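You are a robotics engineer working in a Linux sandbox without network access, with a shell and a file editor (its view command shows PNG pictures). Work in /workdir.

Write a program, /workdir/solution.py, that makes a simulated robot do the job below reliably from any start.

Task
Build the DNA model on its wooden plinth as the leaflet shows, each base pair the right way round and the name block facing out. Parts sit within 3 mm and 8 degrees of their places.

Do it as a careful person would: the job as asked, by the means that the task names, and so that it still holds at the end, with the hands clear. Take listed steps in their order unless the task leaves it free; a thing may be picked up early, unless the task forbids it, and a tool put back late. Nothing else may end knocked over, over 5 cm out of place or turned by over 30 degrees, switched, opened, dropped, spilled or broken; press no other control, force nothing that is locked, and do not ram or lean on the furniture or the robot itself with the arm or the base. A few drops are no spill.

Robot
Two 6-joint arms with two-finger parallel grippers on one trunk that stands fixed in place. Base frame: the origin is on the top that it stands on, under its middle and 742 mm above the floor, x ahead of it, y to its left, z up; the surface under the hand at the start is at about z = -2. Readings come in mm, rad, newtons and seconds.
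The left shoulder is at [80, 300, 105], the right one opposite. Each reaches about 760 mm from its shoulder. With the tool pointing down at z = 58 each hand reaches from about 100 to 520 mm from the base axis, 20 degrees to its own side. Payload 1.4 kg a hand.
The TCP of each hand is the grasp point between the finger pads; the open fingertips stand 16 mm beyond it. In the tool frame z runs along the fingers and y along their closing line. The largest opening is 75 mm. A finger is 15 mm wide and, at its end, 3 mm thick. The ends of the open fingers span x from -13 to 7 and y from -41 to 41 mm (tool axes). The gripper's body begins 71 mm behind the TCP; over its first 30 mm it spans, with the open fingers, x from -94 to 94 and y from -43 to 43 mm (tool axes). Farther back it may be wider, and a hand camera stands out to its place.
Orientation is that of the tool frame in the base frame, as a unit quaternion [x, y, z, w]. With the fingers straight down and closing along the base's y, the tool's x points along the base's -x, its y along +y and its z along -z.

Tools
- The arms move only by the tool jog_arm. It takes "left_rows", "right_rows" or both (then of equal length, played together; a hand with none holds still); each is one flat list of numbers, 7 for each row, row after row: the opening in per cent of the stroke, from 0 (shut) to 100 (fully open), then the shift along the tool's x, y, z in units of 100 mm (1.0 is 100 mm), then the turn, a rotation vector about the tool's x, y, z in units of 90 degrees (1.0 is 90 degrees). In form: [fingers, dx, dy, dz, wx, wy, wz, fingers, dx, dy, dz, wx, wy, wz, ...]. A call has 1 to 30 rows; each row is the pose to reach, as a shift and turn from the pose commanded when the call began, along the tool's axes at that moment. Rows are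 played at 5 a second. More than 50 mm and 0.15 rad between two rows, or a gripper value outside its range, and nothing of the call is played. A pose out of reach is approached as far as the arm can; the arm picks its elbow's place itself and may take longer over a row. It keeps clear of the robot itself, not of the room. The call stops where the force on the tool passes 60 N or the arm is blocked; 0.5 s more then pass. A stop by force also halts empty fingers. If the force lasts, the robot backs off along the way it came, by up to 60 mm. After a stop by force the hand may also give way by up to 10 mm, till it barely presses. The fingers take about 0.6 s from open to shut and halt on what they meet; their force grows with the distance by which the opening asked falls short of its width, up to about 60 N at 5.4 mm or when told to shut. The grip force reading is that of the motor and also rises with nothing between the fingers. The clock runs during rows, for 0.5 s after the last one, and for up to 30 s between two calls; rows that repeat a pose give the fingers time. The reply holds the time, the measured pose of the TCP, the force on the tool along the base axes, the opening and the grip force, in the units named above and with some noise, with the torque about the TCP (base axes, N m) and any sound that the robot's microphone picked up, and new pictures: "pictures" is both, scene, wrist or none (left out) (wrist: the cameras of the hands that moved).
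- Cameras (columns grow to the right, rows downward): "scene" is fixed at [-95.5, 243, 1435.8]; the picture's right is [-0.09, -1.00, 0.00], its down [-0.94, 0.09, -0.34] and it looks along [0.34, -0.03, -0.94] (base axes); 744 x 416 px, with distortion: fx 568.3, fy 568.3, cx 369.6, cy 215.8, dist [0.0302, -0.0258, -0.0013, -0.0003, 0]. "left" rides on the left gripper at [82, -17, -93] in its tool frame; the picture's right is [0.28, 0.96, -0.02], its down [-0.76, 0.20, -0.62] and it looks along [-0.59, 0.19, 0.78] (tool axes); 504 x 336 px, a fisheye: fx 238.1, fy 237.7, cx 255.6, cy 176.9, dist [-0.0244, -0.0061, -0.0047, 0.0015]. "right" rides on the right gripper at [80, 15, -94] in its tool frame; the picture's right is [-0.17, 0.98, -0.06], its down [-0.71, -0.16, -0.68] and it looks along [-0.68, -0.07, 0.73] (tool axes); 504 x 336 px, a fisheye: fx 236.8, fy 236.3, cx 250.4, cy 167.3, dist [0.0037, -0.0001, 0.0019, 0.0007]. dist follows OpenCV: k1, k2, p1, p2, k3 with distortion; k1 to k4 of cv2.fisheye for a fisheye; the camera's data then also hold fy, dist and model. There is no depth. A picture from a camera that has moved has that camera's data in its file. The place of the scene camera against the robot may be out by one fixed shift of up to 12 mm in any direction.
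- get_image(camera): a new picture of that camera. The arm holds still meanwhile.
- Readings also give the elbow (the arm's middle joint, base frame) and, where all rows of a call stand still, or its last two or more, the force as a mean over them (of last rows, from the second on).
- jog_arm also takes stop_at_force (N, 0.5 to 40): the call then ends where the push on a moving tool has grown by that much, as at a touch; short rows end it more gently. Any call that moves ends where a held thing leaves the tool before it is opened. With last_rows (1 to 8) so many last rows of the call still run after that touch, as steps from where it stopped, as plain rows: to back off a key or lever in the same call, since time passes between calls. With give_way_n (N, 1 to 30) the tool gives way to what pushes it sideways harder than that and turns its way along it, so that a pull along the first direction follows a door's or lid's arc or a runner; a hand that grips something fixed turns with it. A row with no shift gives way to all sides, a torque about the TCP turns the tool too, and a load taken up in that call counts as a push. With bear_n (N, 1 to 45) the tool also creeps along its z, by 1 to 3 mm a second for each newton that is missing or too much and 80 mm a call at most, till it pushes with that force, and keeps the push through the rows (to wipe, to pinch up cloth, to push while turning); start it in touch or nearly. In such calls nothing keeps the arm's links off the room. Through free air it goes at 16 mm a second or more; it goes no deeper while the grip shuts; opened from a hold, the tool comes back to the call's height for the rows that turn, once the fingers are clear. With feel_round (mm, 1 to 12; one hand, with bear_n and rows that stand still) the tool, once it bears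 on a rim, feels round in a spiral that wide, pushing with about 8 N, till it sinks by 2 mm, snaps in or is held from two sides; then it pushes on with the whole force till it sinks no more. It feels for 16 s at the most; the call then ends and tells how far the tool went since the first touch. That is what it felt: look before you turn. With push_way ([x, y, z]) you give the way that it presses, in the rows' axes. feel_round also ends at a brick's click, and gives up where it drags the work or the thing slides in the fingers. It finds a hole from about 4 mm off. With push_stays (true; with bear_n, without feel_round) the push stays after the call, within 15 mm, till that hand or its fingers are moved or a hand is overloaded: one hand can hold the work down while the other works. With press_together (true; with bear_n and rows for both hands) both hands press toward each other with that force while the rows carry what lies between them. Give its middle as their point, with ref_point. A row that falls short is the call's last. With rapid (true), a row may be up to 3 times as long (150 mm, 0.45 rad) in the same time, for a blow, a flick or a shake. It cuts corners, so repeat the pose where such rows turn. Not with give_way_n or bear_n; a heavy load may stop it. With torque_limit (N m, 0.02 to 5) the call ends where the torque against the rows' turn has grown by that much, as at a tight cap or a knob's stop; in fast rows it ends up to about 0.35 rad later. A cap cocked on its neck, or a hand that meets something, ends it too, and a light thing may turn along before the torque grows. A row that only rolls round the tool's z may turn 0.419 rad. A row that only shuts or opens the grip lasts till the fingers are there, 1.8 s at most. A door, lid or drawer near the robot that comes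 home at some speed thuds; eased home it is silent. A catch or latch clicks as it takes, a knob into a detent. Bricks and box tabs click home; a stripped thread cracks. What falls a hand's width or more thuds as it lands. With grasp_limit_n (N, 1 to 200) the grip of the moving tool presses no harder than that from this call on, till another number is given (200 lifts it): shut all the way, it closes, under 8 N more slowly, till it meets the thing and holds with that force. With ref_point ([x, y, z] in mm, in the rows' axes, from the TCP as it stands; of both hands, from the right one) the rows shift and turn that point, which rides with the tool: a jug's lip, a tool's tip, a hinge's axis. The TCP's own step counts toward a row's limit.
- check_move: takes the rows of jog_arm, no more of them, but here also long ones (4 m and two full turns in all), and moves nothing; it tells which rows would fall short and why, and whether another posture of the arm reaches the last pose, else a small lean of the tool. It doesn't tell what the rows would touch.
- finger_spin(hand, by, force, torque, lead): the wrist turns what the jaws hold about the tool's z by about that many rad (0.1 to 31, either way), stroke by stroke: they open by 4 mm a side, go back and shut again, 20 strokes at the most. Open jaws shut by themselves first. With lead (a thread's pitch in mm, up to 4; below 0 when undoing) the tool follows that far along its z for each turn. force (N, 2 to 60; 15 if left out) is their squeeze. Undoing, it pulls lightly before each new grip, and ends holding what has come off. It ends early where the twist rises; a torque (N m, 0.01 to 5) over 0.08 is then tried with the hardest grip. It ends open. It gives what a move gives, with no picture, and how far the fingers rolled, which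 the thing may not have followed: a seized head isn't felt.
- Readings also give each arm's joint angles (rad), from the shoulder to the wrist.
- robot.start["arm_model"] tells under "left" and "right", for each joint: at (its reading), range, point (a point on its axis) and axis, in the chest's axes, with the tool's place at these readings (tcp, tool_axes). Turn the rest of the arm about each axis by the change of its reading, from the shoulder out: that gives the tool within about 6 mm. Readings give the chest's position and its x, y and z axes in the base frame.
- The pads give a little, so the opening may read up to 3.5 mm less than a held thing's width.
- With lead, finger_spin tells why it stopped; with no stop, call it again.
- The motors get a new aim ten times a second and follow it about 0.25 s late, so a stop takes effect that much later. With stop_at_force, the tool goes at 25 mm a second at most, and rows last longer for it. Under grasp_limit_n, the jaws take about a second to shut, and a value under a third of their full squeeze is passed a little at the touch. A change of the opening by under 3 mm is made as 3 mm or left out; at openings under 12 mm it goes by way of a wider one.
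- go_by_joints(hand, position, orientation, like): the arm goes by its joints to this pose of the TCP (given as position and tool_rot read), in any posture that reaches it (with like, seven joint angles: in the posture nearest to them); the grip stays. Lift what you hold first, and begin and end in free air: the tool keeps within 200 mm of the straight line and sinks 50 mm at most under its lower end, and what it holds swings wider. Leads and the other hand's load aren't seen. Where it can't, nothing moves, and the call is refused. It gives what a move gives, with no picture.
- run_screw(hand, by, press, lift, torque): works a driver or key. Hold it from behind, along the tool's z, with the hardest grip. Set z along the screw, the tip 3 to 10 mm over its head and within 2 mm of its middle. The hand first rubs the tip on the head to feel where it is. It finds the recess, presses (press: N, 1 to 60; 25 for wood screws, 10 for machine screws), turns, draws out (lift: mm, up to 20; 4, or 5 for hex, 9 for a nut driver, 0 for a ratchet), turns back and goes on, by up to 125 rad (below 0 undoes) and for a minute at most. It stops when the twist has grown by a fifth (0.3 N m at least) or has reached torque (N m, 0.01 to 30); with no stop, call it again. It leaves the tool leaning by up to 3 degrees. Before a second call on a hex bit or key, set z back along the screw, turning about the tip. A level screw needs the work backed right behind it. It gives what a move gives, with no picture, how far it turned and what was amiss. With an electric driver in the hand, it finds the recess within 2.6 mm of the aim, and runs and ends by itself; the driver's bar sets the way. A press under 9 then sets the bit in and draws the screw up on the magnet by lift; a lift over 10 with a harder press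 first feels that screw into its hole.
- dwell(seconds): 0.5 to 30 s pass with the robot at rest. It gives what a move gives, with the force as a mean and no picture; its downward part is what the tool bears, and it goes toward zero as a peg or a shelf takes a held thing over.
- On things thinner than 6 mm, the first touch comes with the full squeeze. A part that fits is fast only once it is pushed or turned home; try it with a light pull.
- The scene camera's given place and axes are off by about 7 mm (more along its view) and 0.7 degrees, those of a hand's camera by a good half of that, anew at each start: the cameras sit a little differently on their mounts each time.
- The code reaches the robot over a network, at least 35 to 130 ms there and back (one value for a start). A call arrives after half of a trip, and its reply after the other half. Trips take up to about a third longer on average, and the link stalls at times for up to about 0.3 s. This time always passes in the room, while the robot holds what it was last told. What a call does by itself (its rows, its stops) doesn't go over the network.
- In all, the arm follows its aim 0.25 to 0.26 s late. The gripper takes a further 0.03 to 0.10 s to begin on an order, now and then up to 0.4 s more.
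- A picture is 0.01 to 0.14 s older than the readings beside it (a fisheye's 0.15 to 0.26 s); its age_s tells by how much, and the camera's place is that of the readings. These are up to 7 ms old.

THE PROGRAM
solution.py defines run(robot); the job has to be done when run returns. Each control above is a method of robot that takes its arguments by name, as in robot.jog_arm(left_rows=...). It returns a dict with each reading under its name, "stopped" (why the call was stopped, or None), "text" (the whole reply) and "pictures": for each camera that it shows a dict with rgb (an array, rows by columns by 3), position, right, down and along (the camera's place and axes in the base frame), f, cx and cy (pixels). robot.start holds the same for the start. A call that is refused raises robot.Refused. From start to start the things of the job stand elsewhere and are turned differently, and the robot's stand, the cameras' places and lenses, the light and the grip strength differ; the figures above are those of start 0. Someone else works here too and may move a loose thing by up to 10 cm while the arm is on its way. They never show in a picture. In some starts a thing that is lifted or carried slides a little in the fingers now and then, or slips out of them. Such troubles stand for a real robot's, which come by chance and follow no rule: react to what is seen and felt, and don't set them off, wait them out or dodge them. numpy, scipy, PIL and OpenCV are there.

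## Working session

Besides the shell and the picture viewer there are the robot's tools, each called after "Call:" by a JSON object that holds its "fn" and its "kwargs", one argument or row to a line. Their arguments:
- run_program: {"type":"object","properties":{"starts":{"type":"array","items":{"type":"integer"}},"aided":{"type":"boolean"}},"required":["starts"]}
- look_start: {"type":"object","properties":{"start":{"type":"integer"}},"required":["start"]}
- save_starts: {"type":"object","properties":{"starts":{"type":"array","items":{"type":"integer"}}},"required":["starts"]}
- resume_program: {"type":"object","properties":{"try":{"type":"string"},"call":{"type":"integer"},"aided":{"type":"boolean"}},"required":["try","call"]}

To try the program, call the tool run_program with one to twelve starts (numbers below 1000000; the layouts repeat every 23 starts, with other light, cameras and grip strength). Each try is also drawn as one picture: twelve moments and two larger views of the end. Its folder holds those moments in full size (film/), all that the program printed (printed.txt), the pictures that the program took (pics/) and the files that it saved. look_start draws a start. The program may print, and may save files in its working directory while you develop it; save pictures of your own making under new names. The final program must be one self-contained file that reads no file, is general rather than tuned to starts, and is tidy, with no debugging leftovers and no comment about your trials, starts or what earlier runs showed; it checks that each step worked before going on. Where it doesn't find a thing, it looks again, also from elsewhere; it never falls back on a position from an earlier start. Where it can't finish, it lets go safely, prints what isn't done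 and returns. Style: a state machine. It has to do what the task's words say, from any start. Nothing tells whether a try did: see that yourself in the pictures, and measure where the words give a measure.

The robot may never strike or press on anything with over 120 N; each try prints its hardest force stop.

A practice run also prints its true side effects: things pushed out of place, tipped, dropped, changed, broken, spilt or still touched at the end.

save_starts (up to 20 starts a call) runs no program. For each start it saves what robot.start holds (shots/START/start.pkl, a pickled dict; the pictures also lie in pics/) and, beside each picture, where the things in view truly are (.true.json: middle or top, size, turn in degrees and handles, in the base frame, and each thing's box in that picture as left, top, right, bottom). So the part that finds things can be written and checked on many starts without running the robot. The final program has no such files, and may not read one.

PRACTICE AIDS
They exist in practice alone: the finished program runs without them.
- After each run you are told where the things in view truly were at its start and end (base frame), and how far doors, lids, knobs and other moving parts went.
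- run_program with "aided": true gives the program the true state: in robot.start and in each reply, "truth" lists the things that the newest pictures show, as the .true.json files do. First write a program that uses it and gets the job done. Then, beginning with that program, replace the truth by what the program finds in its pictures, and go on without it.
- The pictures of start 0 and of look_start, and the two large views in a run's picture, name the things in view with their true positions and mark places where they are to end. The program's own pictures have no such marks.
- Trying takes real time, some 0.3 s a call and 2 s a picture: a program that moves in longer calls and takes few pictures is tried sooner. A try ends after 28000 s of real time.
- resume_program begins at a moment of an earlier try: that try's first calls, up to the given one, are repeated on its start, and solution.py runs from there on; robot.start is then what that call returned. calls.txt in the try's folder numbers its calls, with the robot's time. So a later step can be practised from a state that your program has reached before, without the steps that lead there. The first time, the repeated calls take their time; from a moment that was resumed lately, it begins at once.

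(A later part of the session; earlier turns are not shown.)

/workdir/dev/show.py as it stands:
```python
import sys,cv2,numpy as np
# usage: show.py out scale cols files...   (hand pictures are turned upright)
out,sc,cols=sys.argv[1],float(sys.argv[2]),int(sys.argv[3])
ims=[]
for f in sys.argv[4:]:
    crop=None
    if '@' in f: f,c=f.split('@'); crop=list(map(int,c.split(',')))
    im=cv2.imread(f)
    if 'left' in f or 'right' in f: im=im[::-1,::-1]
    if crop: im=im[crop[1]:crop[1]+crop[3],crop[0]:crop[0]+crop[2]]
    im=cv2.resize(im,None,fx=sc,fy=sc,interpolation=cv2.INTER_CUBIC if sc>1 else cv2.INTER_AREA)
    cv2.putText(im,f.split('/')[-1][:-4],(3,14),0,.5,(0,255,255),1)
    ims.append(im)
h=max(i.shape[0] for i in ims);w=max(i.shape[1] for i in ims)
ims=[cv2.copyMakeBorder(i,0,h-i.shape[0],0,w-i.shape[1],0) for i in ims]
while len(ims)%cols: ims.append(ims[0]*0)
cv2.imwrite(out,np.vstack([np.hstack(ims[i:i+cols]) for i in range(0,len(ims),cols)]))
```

Call:
{"fn": "run_program", "kwargs": {
  "starts": [1,2,3,5,8,13,17,22],
  "aided": true
}}

```text
start 1: the program ran to its end; ended at 27 s after 12 calls; force stops 0; side effects: none; picture: runs/007_start1/film.png
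truly, at the start (base frame, mm): model plinth middle [246.0, 223.0, 28.0], turned -95.0 degrees; name block middle [363.0, -167.0, 10.0], turned 28.0 degrees; backbone rung middle [268.0, 335.0, 14.0], turned -18.0 degrees; green and red base pair middle [202.0, -33.0, 4.0], turned -11.0 degrees; backbone rung middle [226.0, 469.0, 14.0], turned 20.0 degrees; green and red base pair middle [239.0, -118.0, 4.0], turned -8.0 degrees; backbone rung middle [284.0, 550.0, 14.0], turned -17.0 degrees; yellow and blue base pair middle [194.0, 13.0, 4.0], turned -5.0 degrees; backbone rung middle [296.0, 704.0, 14.0], turned 178.0 degrees; yellow and blue base pair middle [359.0, 44.0, 4.0], turned 3.0 degrees; backbone rung middle [419.0, 191.0, 14.0], turned -100.0 degrees; backbone rung middle [532.0, 606.0, 14.0], turned -155.0 degrees; green and red base pair middle [396.0, -82.0, 4.0], turned -4.0 degrees; backbone rung middle [467.0, 504.0, 14.0], turned 160.0 degrees; green and red base pair middle [406.0, 85.0, 4.0], turned -29.0 degrees; backbone rung middle [530.0, 410.0, 14.0], turned -160.0 degrees
truly, at the end (base frame, mm): model plinth middle [246.0, 223.0, 28.0], turned -95.0 degrees; name block middle [363.0, -167.0, 10.0], turned 28.0 degrees; backbone rung middle [268.0, 335.0, 14.0], turned -18.0 degrees; green and red base pair middle [202.0, -33.0, 4.0], turned -11.0 degrees; backbone rung middle [226.0, 469.0, 14.0], turned 20.0 degrees; green and red base pair middle [239.0, -118.0, 4.0], turned -8.0 degrees; backbone rung middle [284.0, 550.0, 14.0], turned -17.0 degrees; yellow and blue base pair middle [194.0, 13.0, 4.0], turned -5.0 degrees; backbone rung middle [296.0, 704.0, 14.0], turned 178.0 degrees; yellow and blue base pair middle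 [359.0, 44.0, 4.0], turned 3.0 degrees; backbone rung middle [419.0, 191.0, 14.0], turned -100.0 degrees; yellow and blue base pair middle [181.0, 74.0, 4.0], turned 167.0 degrees; backbone rung middle [532.0, 606.0, 14.0], turned -155.0 degrees; green and red base pair middle [396.0, -82.0, 4.0], turned -4.0 degrees; backbone rung middle [467.0, 504.0, 14.0], turned 160.0 degrees; green and red base pair middle [406.0, 85.0, 4.0], turned -29.0 degrees
[array([12., -3.,  5., -0.,  1.,  3.]), array([ 10.,   5., -10.,   4.,   5.,  10.])]

start 2: the program ran to its end; ended at 28 s after 12 calls; force stops 0; side effects: none; picture: runs/007_start2/film.png
truly, at the start (base frame, mm): model plinth middle [298.0, -190.0, 19.0], turned -49.0 degrees; name block middle [578.0, -510.0, 3.0], turned 12.0 degrees; backbone rung middle [345.0, -34.0, 6.0], turned 23.0 degrees; green and red base pair middle [186.0, -452.0, -3.0], turned -25.0 degrees; backbone rung middle [329.0, 70.0, 6.0], turned -6.0 degrees; green and red base pair middle [331.0, -444.0, -3.0], turned 177.0 degrees; backbone rung middle [253.0, 162.0, 6.0], turned -1.0 degrees; yellow and blue base pair middle [451.0, -491.0, -3.0], turned 0.0 degrees; backbone rung middle [263.0, 328.0, 6.0], turned -67.0 degrees; yellow and blue base pair middle [487.0, -289.0, -3.0], turned -15.0 degrees; backbone rung middle [534.0, -210.0, 6.0], turned -94.0 degrees; yellow and blue base pair middle [331.0, -378.0, -3.0], turned -173.0 degrees; backbone rung middle [455.0, -46.0, 6.0], turned -92.0 degrees; green and red base pair middle [439.0, -413.0, -3.0], turned 10.0 degrees; backbone rung middle [587.0, 99.0, 6.0], turned -30.0 degrees; green and red base pair middle [483.0, -363.0, -3.0],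 turned -12.0 degrees
truly, at the end (base frame, mm): model plinth middle [298.0, -190.0, 19.0], turned -49.0 degrees; name block middle [578.0, -510.0, 3.0], turned 12.0 degrees; backbone rung middle [345.0, -34.0, 6.0], turned 23.0 degrees; green and red base pair middle [186.0, -452.0, -3.0], turned -25.0 degrees; backbone rung middle [329.0, 70.0, 6.0], turned -6.0 degrees; green and red base pair middle [331.0, -444.0, -3.0], turned 177.0 degrees; backbone rung middle [253.0, 162.0, 6.0], turned -1.0 degrees; yellow and blue base pair middle [451.0, -491.0, -3.0], turned 0.0 degrees; backbone rung middle [263.0, 328.0, 6.0], turned -67.0 degrees; yellow and blue base pair middle [487.0, -289.0, -3.0], turned -15.0 degrees; backbone rung middle [534.0, -210.0, 6.0], turned -94.0 degrees; yellow and blue base pair middle [331.0, -378.0, -3.0], turned -173.0 degrees; backbone rung middle [455.0, -46.0, 6.0], turned -92.0 degrees; green and red base pair middle [439.0, -413.0, -3.0], turned 10.0 degrees; backbone rung middle [587.0, 99.0, 6.0], turned -30.0 degrees; green and red base pair middle [483.0, -363.0, -3.0], turned -12.0 degrees
[array([ 1.,  5., -3.,  3., -2.,  2.]), array([ 8.,  5., -6., -4.,  5.,  9.])]

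start 3: the program ran to its end; ended at 27 s after 12 calls; force stops 0; side effects: none; picture: runs/007_start3/film.png
truly, at the start (base frame, mm): model plinth middle [358.0, -193.0, 17.0], turned -90.0 degrees; name block middle [619.0, -547.0, 1.0], turned 108.0 degrees; backbone rung middle [156.0, -76.0, 4.0], turned 74.0 degrees; green and red base pair middle [238.0, -350.0, -4.0], turned -165.0 degrees; backbone rung middle [424.0, 299.0, 4.0], turned -150.0 degrees; green and red base pair middle [449.0, -500.0, -4.0], turned -166.0 degrees; backbone rung middle [217.0, 68.0, 4.0], turned 180.0 degrees; yellow and blue base pair middle [295.0, -580.0, -4.0], turned -153.0 degrees; backbone rung middle [158.0, 192.0, 4.0], turned 62.0 degrees; yellow and blue base pair middle [460.0, -342.0, -4.0], turned 34.0 degrees; backbone rung middle [485.0, -216.0, 4.0], turned -70.0 degrees; yellow and blue base pair middle [472.0, -427.0, -4.0], turned -159.0 degrees; backbone rung middle [435.0, -44.0, 4.0], turned 67.0 degrees; green and red base pair middle [253.0, -401.0, -4.0], turned -3.0 degrees; backbone rung middle [563.0, 111.0, 4.0], turned 7.0 degrees; green and red base pair middle [373.0, -381.0, -4.0], turned -7.0 degrees
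truly, at the end (base frame, mm): model plinth middle [358.0, -193.0, 17.0], turned -90.0 degrees; name block middle [619.0, -547.0, 1.0], turned 108.0 degrees; backbone rung middle [156.0, -76.0, 4.0], turned 74.0 degrees; green and red base pair middle [238.0, -350.0, -4.0], turned -165.0 degrees; backbone rung middle [424.0, 299.0, 4.0], turned -150.0 degrees; green and red base pair middle [449.0, -500.0, -4.0], turned -166.0 degrees; backbone rung middle [217.0, 68.0, 4.0], turned 180.0 degrees; yellow and blue base pair middle [295.0, -580.0, -4.0], turned -153.0 degrees; backbone rung middle [158.0, 192.0, 4.0], turned 62.0 degrees; yellow and blue base pair middle [460.0, -342.0, -4.0], turned 34.0 degrees; backbone rung middle [485.0, -216.0, 4.0], turned -70.0 degrees; yellow and blue base pair middle [472.0, -427.0, -4.0], turned -159.0 degrees; backbone rung middle [435.0, -44.0, 4.0], turned 67.0 degrees; green and red base pair middle [253.0, -401.0, -4.0], turned -3.0 degrees; backbone rung middle [563.0, 111.0, 4.0], turned 7.0 degrees; green and red base pair middle [373.0, -381.0, -4.0], turned -7.0 degrees
[array([ 6.,  0.,  3.,  1.,  1., -1.]), array([11., -1.,  7.,  4.,  3., -0.])]

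start 5: the program ran to its end; ended at 27 s after 12 calls; force stops 0; side effects: none; picture: runs/007_start5/film.png
truly, at the start (base frame, mm): model plinth middle [222.0, -231.0, 19.0], turned -94.0 degrees; name block middle [320.0, -634.0, 3.0], turned -146.0 degrees; backbone rung middle [333.0, -90.0, 6.0], turned 179.0 degrees; green and red base pair middle [218.0, -478.0, -2.0], turned 4.0 degrees; backbone rung middle [133.0, 183.0, 6.0], turned 61.0 degrees; green and red base pair middle [399.0, -439.0, -2.0], turned 175.0 degrees; backbone rung middle [224.0, 80.0, 6.0], turned 0.0 degrees; yellow and blue base pair middle [204.0, -339.0, -2.0], turned -21.0 degrees; backbone rung middle [54.0, -166.0, 6.0], turned -5.0 degrees; yellow and blue base pair middle [374.0, -494.0, -2.0], turned -45.0 degrees; backbone rung middle [424.0, -230.0, 6.0], turned 154.0 degrees; yellow and blue base pair middle [325.0, -344.0, -2.0], turned 159.0 degrees; backbone rung middle [507.0, -46.0, 6.0], turned -24.0 degrees; green and red base pair middle [433.0, -326.0, -2.0], turned 4.0 degrees; backbone rung middle [497.0, 115.0, 6.0], turned -23.0 degrees; green and red base pair middle [342.0, -396.0, -2.0], turned -7.0 degrees
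truly, at the end (base frame, mm): model plinth middle [222.0, -231.0, 19.0], turned -94.0 degrees; name block middle [320.0, -634.0, 3.0], turned -146.0 degrees; backbone rung middle [333.0, -90.0, 6.0], turned 179.0 degrees; green and red base pair middle [218.0, -478.0, -2.0], turned 4.0 degrees; backbone rung middle [133.0, 183.0, 6.0], turned 61.0 degrees; green and red base pair middle [399.0, -439.0, -2.0], turned 175.0 degrees; backbone rung middle [224.0, 80.0, 6.0], turned 0.0 degrees; yellow and blue base pair middle [204.0, -339.0, -2.0], turned -21.0 degrees; backbone rung middle [54.0, -166.0, 6.0], turned -5.0 degrees; yellow and blue base pair middle [374.0, -494.0, -2.0], turned -45.0 degrees; backbone rung middle [424.0, -230.0, 6.0], turned 154.0 degrees; yellow and blue base pair middle [325.0, -344.0, -2.0], turned 159.0 degrees; backbone rung middle [507.0, -46.0, 6.0], turned -24.0 degrees; green and red base pair middle [433.0, -326.0, -2.0], turned 4.0 degrees; backbone rung middle [497.0, 115.0, 6.0], turned -23.0 degrees; green and red base pair middle [342.0, -396.0, -2.0], turned -7.0 degrees
[array([ 9.,  2., -2., -3.,  6., 11.]), array([-1.,  2., -6., -0.,  1.,  2.])]

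start 8: the program ran to its end; ended at 27 s after 12 calls; force stops 0; side effects: none; picture: runs/007_start8/film.png
truly, at the start (base frame, mm): model plinth middle [306.0, 185.0, 19.0], turned 153.0 degrees; name block middle [281.0, -181.0, 3.0], turned -24.0 degrees; backbone rung middle [305.0, 586.0, 6.0], turned 7.0 degrees; green and red base pair middle [300.0, 35.0, -2.0], turned 157.0 degrees; backbone rung middle [237.0, 328.0, 6.0], turned -21.0 degrees; green and red base pair middle [112.0, -62.0, -2.0], turned 160.0 degrees; backbone rung middle [287.0, 445.0, 6.0], turned -7.0 degrees; yellow and blue base pair middle [220.0, 109.0, -2.0], turned -19.0 degrees; backbone rung middle [329.0, 695.0, 6.0], turned 62.0 degrees; yellow and blue base pair middle [448.0, -98.0, -2.0], turned -10.0 degrees; backbone rung middle [452.0, 349.0, 6.0], turned -27.0 degrees; yellow and blue base pair middle [222.0, -67.0, -2.0], turned 6.0 degrees; backbone rung middle [468.0, 407.0, 6.0], turned 166.0 degrees; green and red base pair middle [424.0, 108.0, -2.0], turned -6.0 degrees; backbone rung middle [608.0, 418.0, 6.0], turned 0.0 degrees; green and red base pair middle [406.0, 29.0, -2.0], turned -8.0 degrees
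truly, at the end (base frame, mm): model plinth middle [306.0, 185.0, 19.0], turned 153.0 degrees; name block middle [281.0, -181.0, 3.0], turned -24.0 degrees; backbone rung middle [305.0, 586.0, 6.0], turned 7.0 degrees; green and red base pair middle [300.0, 35.0, -2.0], turned 157.0 degrees; backbone rung middle [237.0, 328.0, 6.0], turned -21.0 degrees; green and red base pair middle [112.0, -62.0, -2.0], turned 160.0 degrees; backbone rung middle [287.0, 445.0, 6.0], turned -7.0 degrees; yellow and blue base pair middle [220.0, 109.0, -2.0], turned -19.0 degrees; backbone rung middle [329.0, 695.0, 6.0], turned 62.0 degrees; yellow and blue base pair middle [448.0, -98.0, -2.0], turned -10.0 degrees; backbone rung middle [452.0, 349.0, 6.0], turned -27.0 degrees; yellow and blue base pair middle [222.0, -67.0, -2.0], turned 6.0 degrees; backbone rung middle [468.0, 407.0, 6.0], turned 166.0 degrees; green and red base pair middle [424.0, 108.0, -2.0], turned -6.0 degrees; backbone rung middle [608.0, 418.0, 6.0], turned 0.0 degrees; green and red base pair middle [406.0, 29.0, -2.0], turned -8.0 degrees
[array([ 4.,  5., -2.,  1., -1., -2.]), array([ 4.,  2.,  1.,  1.,  4., -2.])]

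start 13: the program ran to its end; ended at 27 s after 12 calls; force stops 0; side effects: none; picture: runs/007_start13/film.png
truly, at the start (base frame, mm): model plinth middle [241.0, 120.0, 19.0], turned 81.0 degrees; name block middle [346.0, -266.0, 1.0], turned -45.0 degrees; backbone rung middle [374.0, 252.0, 4.0], turned 0.0 degrees; green and red base pair middle [262.0, -92.0, -5.0], turned -177.0 degrees; backbone rung middle [264.0, 282.0, 4.0], turned -92.0 degrees; green and red base pair middle [382.0, -150.0, -5.0], turned -178.0 degrees; backbone rung middle [309.0, 421.0, 4.0], turned -22.0 degrees; yellow and blue base pair middle [118.0, -63.0, -5.0], turned 177.0 degrees; backbone rung middle [375.0, 521.0, 4.0], turned -16.0 degrees; yellow and blue base pair middle [391.0, 74.0, -5.0], turned -35.0 degrees; backbone rung middle [445.0, 146.0, 4.0], turned 146.0 degrees; yellow and blue base pair middle [177.0, -140.0, -5.0], turned 7.0 degrees; backbone rung middle [497.0, 330.0, 4.0], turned -3.0 degrees; green and red base pair middle [407.0, -192.0, -5.0], turned 0.0 degrees; backbone rung middle [609.0, 378.0, 4.0], turned 142.0 degrees; green and red base pair middle [394.0, 0.0, -5.0], turned -9.0 degrees
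truly, at the end (base frame, mm): model plinth middle [241.0, 120.0, 19.0], turned 81.0 degrees; name block middle [346.0, -266.0, 1.0], turned -45.0 degrees; backbone rung middle [374.0, 252.0, 4.0], turned 0.0 degrees; green and red base pair middle [262.0, -92.0, -5.0], turned -177.0 degrees; backbone rung middle [264.0, 282.0, 4.0], turned -92.0 degrees; green and red base pair middle [382.0, -150.0, -5.0], turned -178.0 degrees; backbone rung middle [309.0, 421.0, 4.0], turned -22.0 degrees; yellow and blue base pair middle [118.0, -63.0, -5.0], turned 177.0 degrees; backbone rung middle [375.0, 521.0, 4.0], turned -16.0 degrees; yellow and blue base pair middle [391.0, 74.0, -5.0], turned -35.0 degrees; backbone rung middle [445.0, 146.0, 4.0], turned 146.0 degrees; yellow and blue base pair middle [177.0, -140.0, -5.0], turned 7.0 degrees; backbone rung middle [497.0, 330.0, 4.0], turned -3.0 degrees; green and red base pair middle [407.0, -192.0, -5.0], turned 0.0 degrees; backbone rung middle [609.0, 378.0, 4.0], turned 142.0 degrees; green and red base pair middle [394.0, 0.0, -5.0], turned -9.0 degrees
[array([ 0.,  6., -9.,  7.,  3., -9.]), array([-0.,  7., -5.,  1.,  2., -4.])]

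start 17: the program ran to its end; ended at 27 s after 12 calls; force stops 0; side effects: none; picture: runs/007_start17/film.png
truly, at the start (base frame, mm): model plinth middle [256.0, 236.0, 20.0], turned -62.0 degrees; name block middle [419.0, -92.0, 3.0], turned 6.0 degrees; backbone rung middle [188.0, 342.0, 7.0], turned 3.0 degrees; green and red base pair middle [312.0, 2.0, -2.0], turned -177.0 degrees; backbone rung middle [176.0, 451.0, 7.0], turned 14.0 degrees; green and red base pair middle [94.0, 121.0, -2.0], turned 42.0 degrees; backbone rung middle [168.0, 538.0, 7.0], turned 12.0 degrees; yellow and blue base pair middle [400.0, -41.0, -2.0], turned -172.0 degrees; backbone rung middle [74.0, 667.0, 7.0], turned 168.0 degrees; yellow and blue base pair middle [398.0, 120.0, -2.0], turned 8.0 degrees; backbone rung middle [378.0, 314.0, 7.0], turned 116.0 degrees; yellow and blue base pair middle [357.0, 50.0, -2.0], turned 177.0 degrees; backbone rung middle [446.0, 443.0, 7.0], turned -178.0 degrees; green and red base pair middle [274.0, -140.0, -2.0], turned 0.0 degrees; backbone rung middle [387.0, 524.0, 7.0], turned 14.0 degrees; green and red base pair middle [255.0, 87.0, -2.0], turned -15.0 degrees
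truly, at the end (base frame, mm): model plinth middle [256.0, 236.0, 20.0], turned -62.0 degrees; name block middle [419.0, -92.0, 3.0], turned 6.0 degrees; backbone rung middle [188.0, 342.0, 7.0], turned 3.0 degrees; green and red base pair middle [312.0, 2.0, -2.0], turned -177.0 degrees; backbone rung middle [176.0, 451.0, 7.0], turned 14.0 degrees; green and red base pair middle [94.0, 121.0, -2.0], turned 42.0 degrees; backbone rung middle [168.0, 538.0, 7.0], turned 12.0 degrees; yellow and blue base pair middle [400.0, -41.0, -2.0], turned -172.0 degrees; backbone rung middle [74.0, 667.0, 7.0], turned 168.0 degrees; yellow and blue base pair middle [398.0, 120.0, -2.0], turned 8.0 degrees; backbone rung middle [378.0, 314.0, 7.0], turned 116.0 degrees; yellow and blue base pair middle [357.0, 50.0, -2.0], turned 177.0 degrees; backbone rung middle [446.0, 443.0, 7.0], turned -178.0 degrees; green and red base pair middle [274.0, -140.0, -2.0], turned 0.0 degrees; backbone rung middle [387.0, 524.0, 7.0], turned 14.0 degrees; green and red base pair middle [255.0, 87.0, -2.0], turned -15.0 degrees
[array([ 5.,  6., -5.,  5.,  1., -4.]), array([ 5., -6.,  8.,  1.,  4., -2.])]

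start 22: the program ran to its end; ended at 27 s after 12 calls; force stops 0; side effects: none; picture: runs/007_start22/film.png
truly, at the start (base frame, mm): model plinth middle [370.0, 276.0, 25.0], turned -98.0 degrees; name block middle [349.0, -140.0, 9.0], turned -39.0 degrees; backbone rung middle [204.0, 327.0, 12.0], turned -9.0 degrees; green and red base pair middle [196.0, -43.0, 4.0], turned -34.0 degrees; backbone rung middle [214.0, 398.0, 12.0], turned -12.0 degrees; green and red base pair middle [242.0, -131.0, 4.0], turned 24.0 degrees; backbone rung middle [223.0, 549.0, 12.0], turned 133.0 degrees; yellow and blue base pair middle [344.0, -53.0, 4.0], turned 178.0 degrees; backbone rung middle [240.0, 700.0, 12.0], turned 17.0 degrees; yellow and blue base pair middle [469.0, 67.0, 4.0], turned 176.0 degrees; backbone rung middle [624.0, 489.0, 12.0], turned 64.0 degrees; yellow and blue base pair middle [202.0, 176.0, 4.0], turned -160.0 degrees; backbone rung middle [489.0, 441.0, 12.0], turned -8.0 degrees; green and red base pair middle [221.0, 91.0, 4.0], turned -143.0 degrees; backbone rung middle [433.0, 572.0, 12.0], turned 112.0 degrees; green and red base pair middle [416.0, 129.0, 4.0], turned 156.0 degrees
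truly, at the end (base frame, mm): model plinth middle [370.0, 276.0, 25.0], turned -98.0 degrees; name block middle [349.0, -140.0, 9.0], turned -39.0 degrees; backbone rung middle [204.0, 327.0, 12.0], turned -9.0 degrees; green and red base pair middle [196.0, -43.0, 4.0], turned -34.0 degrees; backbone rung middle [214.0, 398.0, 12.0], turned -12.0 degrees; green and red base pair middle [242.0, -131.0, 4.0], turned 24.0 degrees; backbone rung middle [223.0, 549.0, 12.0], turned 133.0 degrees; yellow and blue base pair middle [344.0, -53.0, 4.0], turned 178.0 degrees; backbone rung middle [240.0, 700.0, 12.0], turned 17.0 degrees; yellow and blue base pair middle [469.0, 67.0, 4.0], turned 176.0 degrees; backbone rung middle [624.0, 489.0, 12.0], turned 64.0 degrees; yellow and blue base pair middle [202.0, 176.0, 4.0], turned -160.0 degrees; backbone rung middle [489.0, 441.0, 12.0], turned -8.0 degrees; green and red base pair middle [221.0, 91.0, 4.0], turned -143.0 degrees; backbone rung middle [433.0, 572.0, 12.0], turned 112.0 degrees; green and red base pair middle [416.0, 129.0, 4.0], turned 156.0 degrees
[array([4., 5., 1., 1., 4., 3.]), array([ 3., -3.,  8.,  1.,  3., -6.])]
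```

```bash
cd /workdir && cat > dev/logs.py <<'E'
import pickle,glob,cv2,numpy as np,os
def load(run):
    d=run if os.path.isdir(run) else '/workdir/runs/'+run
    L=pickle.load(open(d+'/log.pkl','rb'))
    for i,(n,k,o) in enumerate(L):
        if isinstance(o,dict):
            for c,p in o['pictures'].items():
                f=f'{d}/pics/{i:03d}_{c}.png'
                p['rgb']=cv2.imread(f)[:,:,::-1].copy(); p['file']=f
                assert p['rgb'].sum()==p['sum'],f
    return L
E
python3 -c "
import sys; sys.path.insert(0,'dev')
from logs import *
L=load('007_start3'); print(len(L))
"; python3 dev/show.py view/a.png 0.7 5 runs/007_start3/pics/0{03,04,05,06,07,08,09,10,11,12}_left.png runs/007_start3/pics/0{03,04,05,06,07,08,09,10,11,12}_right.png;  python3 dev/show.py view/b.png 0.65 3 runs/007_start{1,2,3,5,8,13,17,22}/pics/000_scene.png
```

```text
[ WARN:0@0.049] global loadsave.cpp:275 findDecoder imread_('/workdir/runs/007_start3/pics/005_right.png'): can't open/read file: check file path/integrity
Traceback (most recent call last):
  File "<string>", line 4, in <module>
    L=load('007_start3'); print(len(L))
  File "/workdir/dev/logs.py", line 9, in load
    p['rgb']=cv2.imread(f)[:,:,::-1].copy(); p['file']=f
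             ~~~~~~~~~~~~~^^^^^^^^^^
TypeError: 'NoneType' object is not subscriptable
[ WARN:0@0.018] global loadsave.cpp:275 findDecoder imread_('runs/007_start3/pics/005_left.png'): can't open/read file: check file path/integrity
Traceback (most recent call last):
  File "/workdir/dev/show.py", line 9, in <module>
    if 'left' in f or 'right' in f: im=im[::-1,::-1]
                                       ~~^^^^^^^^^^^
TypeError: 'NoneType' object is not subscriptable
```

View /workdir/view/a.png

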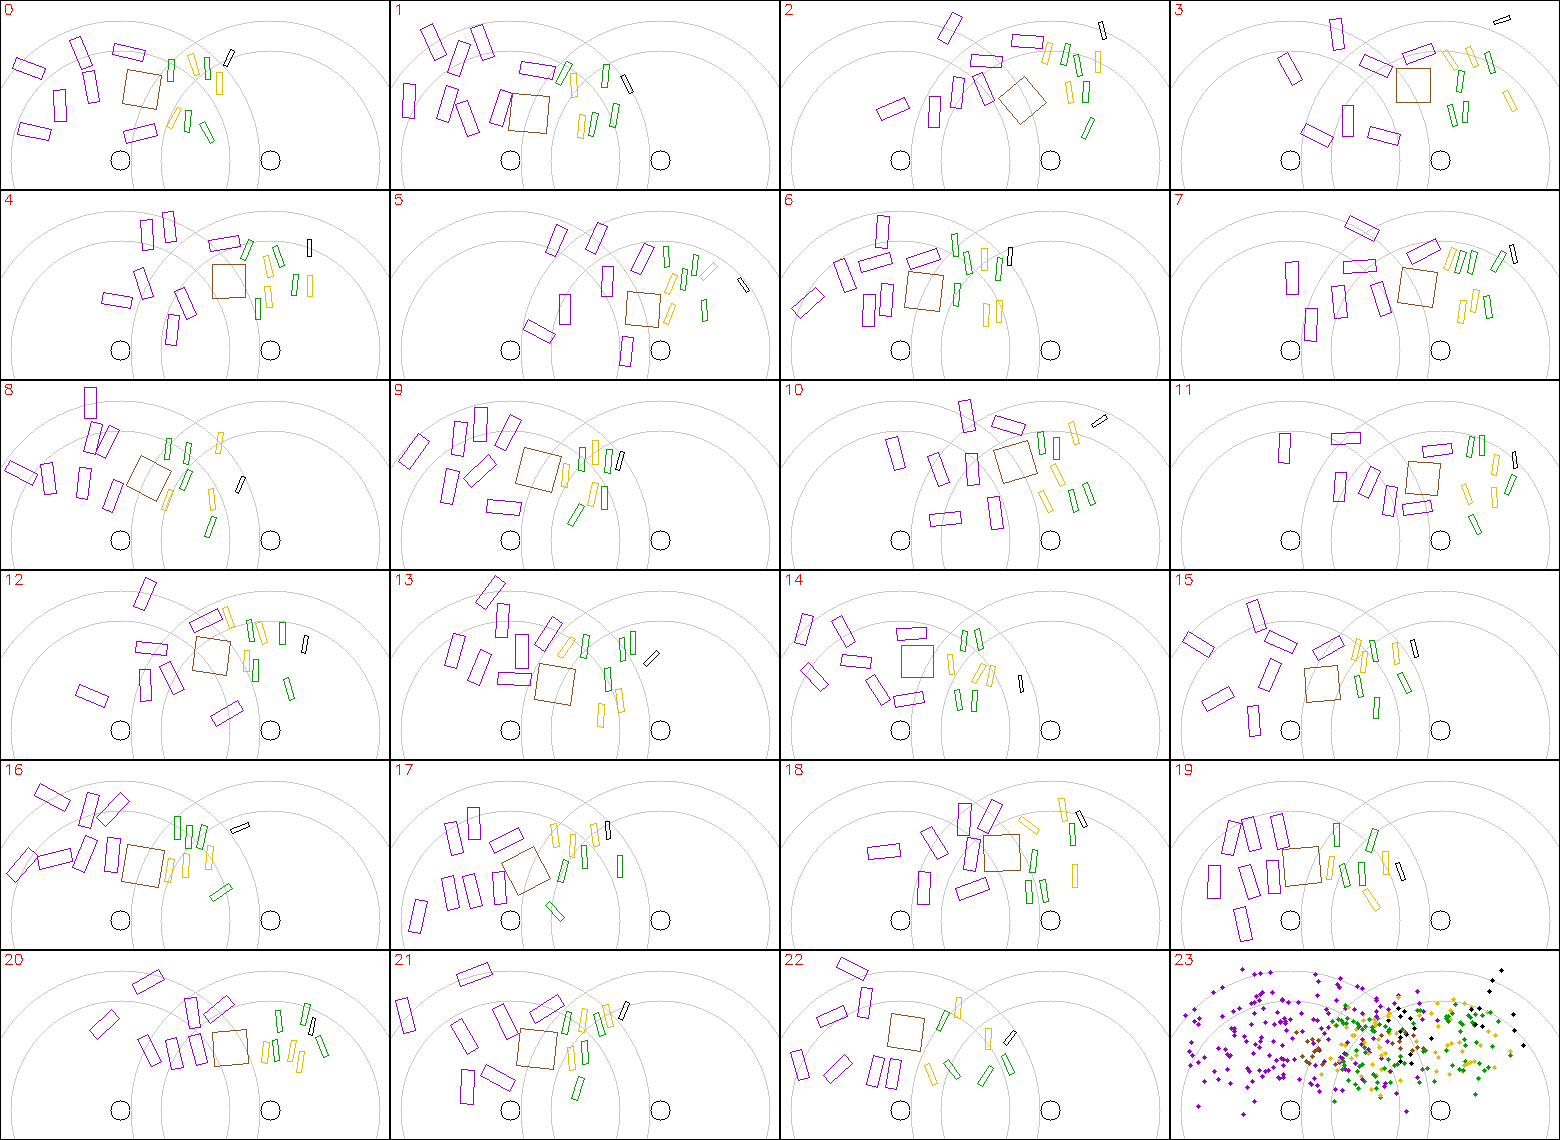

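View /workdir/view/b.png

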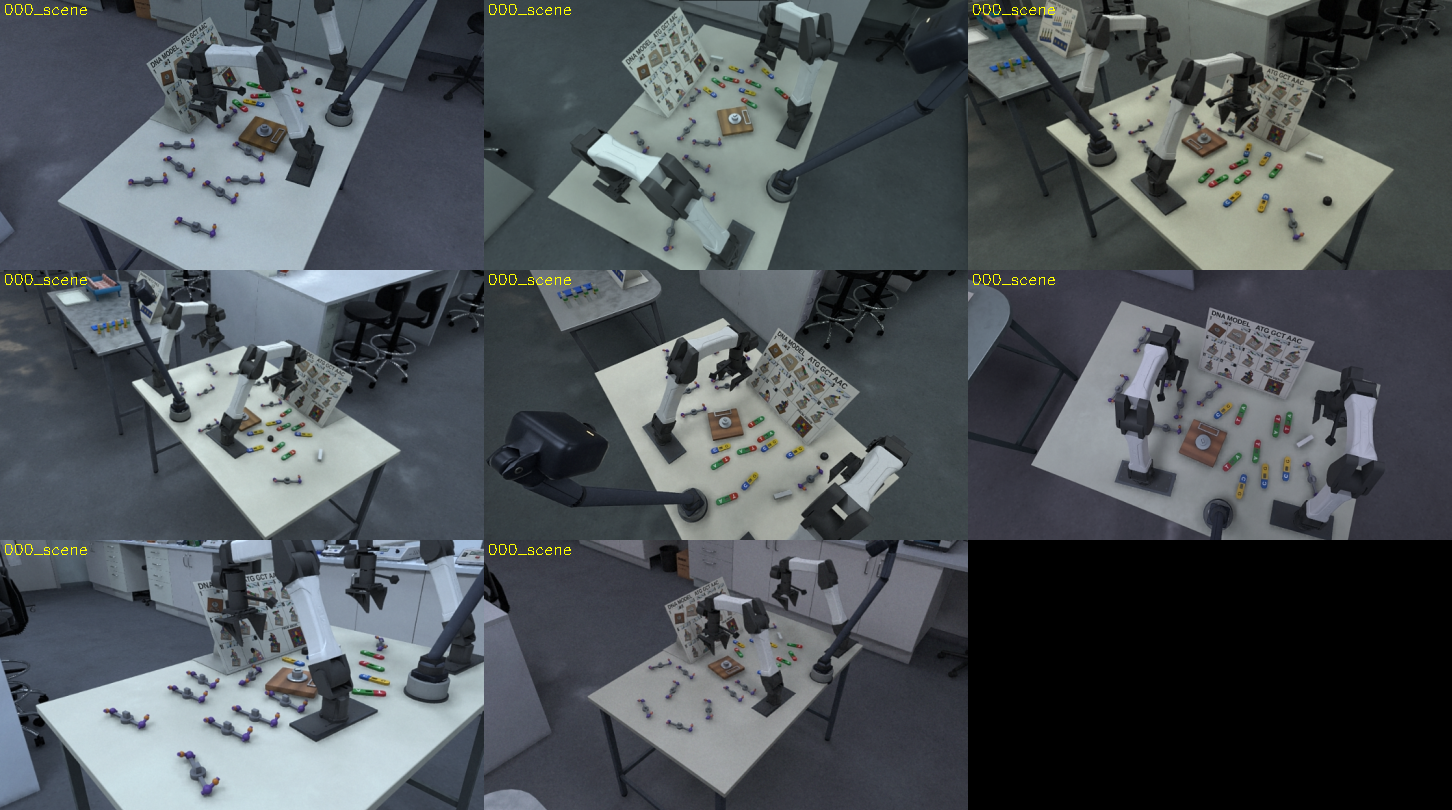

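```bash
cd /workdir && ls runs/007_start3/pics/*.png | xargs -n1 basename | tr '\n' ' '; echo; ls runs/005_start0/pics/*.png | wc -l; ls -la runs/005_start0 runs/007_start3; head -c 600 runs/007_start3/calls.txt
```

```text
000_left.png 000_right.png 000_scene.png 003_left.png 003_right.png 004_left.png 004_right.png 006_left.png 006_right.png 007_left.png 007_right.png 008_left.png 008_right.png 010_left.png 010_right.png 011_left.png 011_right.png 012_left.png 012_right.png 014_left.png 014_right.png 015_left.png 015_right.png 
86
runs/005_start0:
total 44580
drwxr-xr-x  4 agent agent     4096 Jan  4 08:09 .
drwxr-xr-x 17 agent agent     4096 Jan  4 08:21 ..
-rw-r--r--  1 agent agent     2055 Jan  1  1970 calls.txt
drwxr-xr-x  2 agent agent     4096 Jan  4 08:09 film
-rw-r--r--  1 agent agent  1173030 Jan  1  1970 film.png
-rw-r--r--  1 agent agent 44440995 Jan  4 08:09 log.pkl
drwxr-xr-x  2 agent agent     4096 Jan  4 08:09 pics
-rw-r--r--  1 agent agent     2222 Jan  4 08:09 printed.txt
-rw-r--r--  1 agent agent     5987 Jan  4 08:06 solution.py

runs/007_start3:
total 1212
drwxr-xr-x  4 agent agent    4096 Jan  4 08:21 .
drwxr-xr-x 17 agent agent    4096 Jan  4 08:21 ..
-rw-r--r--  1 agent agent     212 Jan  1  1970 calls.txt
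drwxr-xr-x  2 agent agent    4096 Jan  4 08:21 film
-rw-r--r--  1 agent agent 1121943 Jan  1  1970 film.png
-rw-r--r--  1 agent agent   80755 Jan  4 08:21 log.pkl
drwxr-xr-x  2 agent agent    4096 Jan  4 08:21 pics
-rw-r--r--  1 agent agent      79 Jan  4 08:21 printed.txt
-rw-r--r--  1 agent agent   11528 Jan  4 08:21 solution.py
1 0.8 s go_by_joints
2 1.5 s go_by_joints
3 3.5 s jog_arm
4 6.1 s jog_arm
5 8.3 s jog_arm
6 10.9 s jog_arm
7 13.4 s jog_arm
8 15.6 s jog_arm
9 18.2 s jog_arm
10 20.6 s jog_arm
11 23.6 s jog_arm
12 26.6 s jog_arm
```

```bash
cd /workdir && cat > dev/logs.py <<'E'
import pickle,glob,cv2,numpy as np,os
class Lazy(dict):
    def __missing__(s,k):
        if k!='rgb': raise KeyError(k)
        im=cv2.imread(s['file'])[:,:,::-1].copy(); assert im.sum()==s['sum'],s['file']
        return im
def load(run):
    d=run if os.path.isdir(run) else '/workdir/runs/'+run
    L=pickle.load(open(d+'/log.pkl','rb'))
    F={c:sorted(glob.glob(f'{d}/pics/*_{c}.png'),key=lambda f:int(os.path.basename(f).split('_')[0])) for c in('left','right','scene')}
    for i,(n,k,o) in list(enumerate(L))[::-1]:
        if isinstance(o,dict):
            for c,p in o['pictures'].items(): o['pictures'][c]=Lazy(p,file=F[c].pop())
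    return L
E
python3 -c "
import sys; sys.path.insert(0,'dev')
from logs import *
L=load('007_start3'); print([p['rgb'].shape for n,k,o in L for p in o['pictures'].values()][-1])
"; python3 dev/show.py view/a.png 0.7 5 $(ls runs/007_start3/pics/*_left.png | tail -10) $(ls runs/007_start3/pics/*_right.png | tail -10)
```

```text
(336, 504, 3)
```

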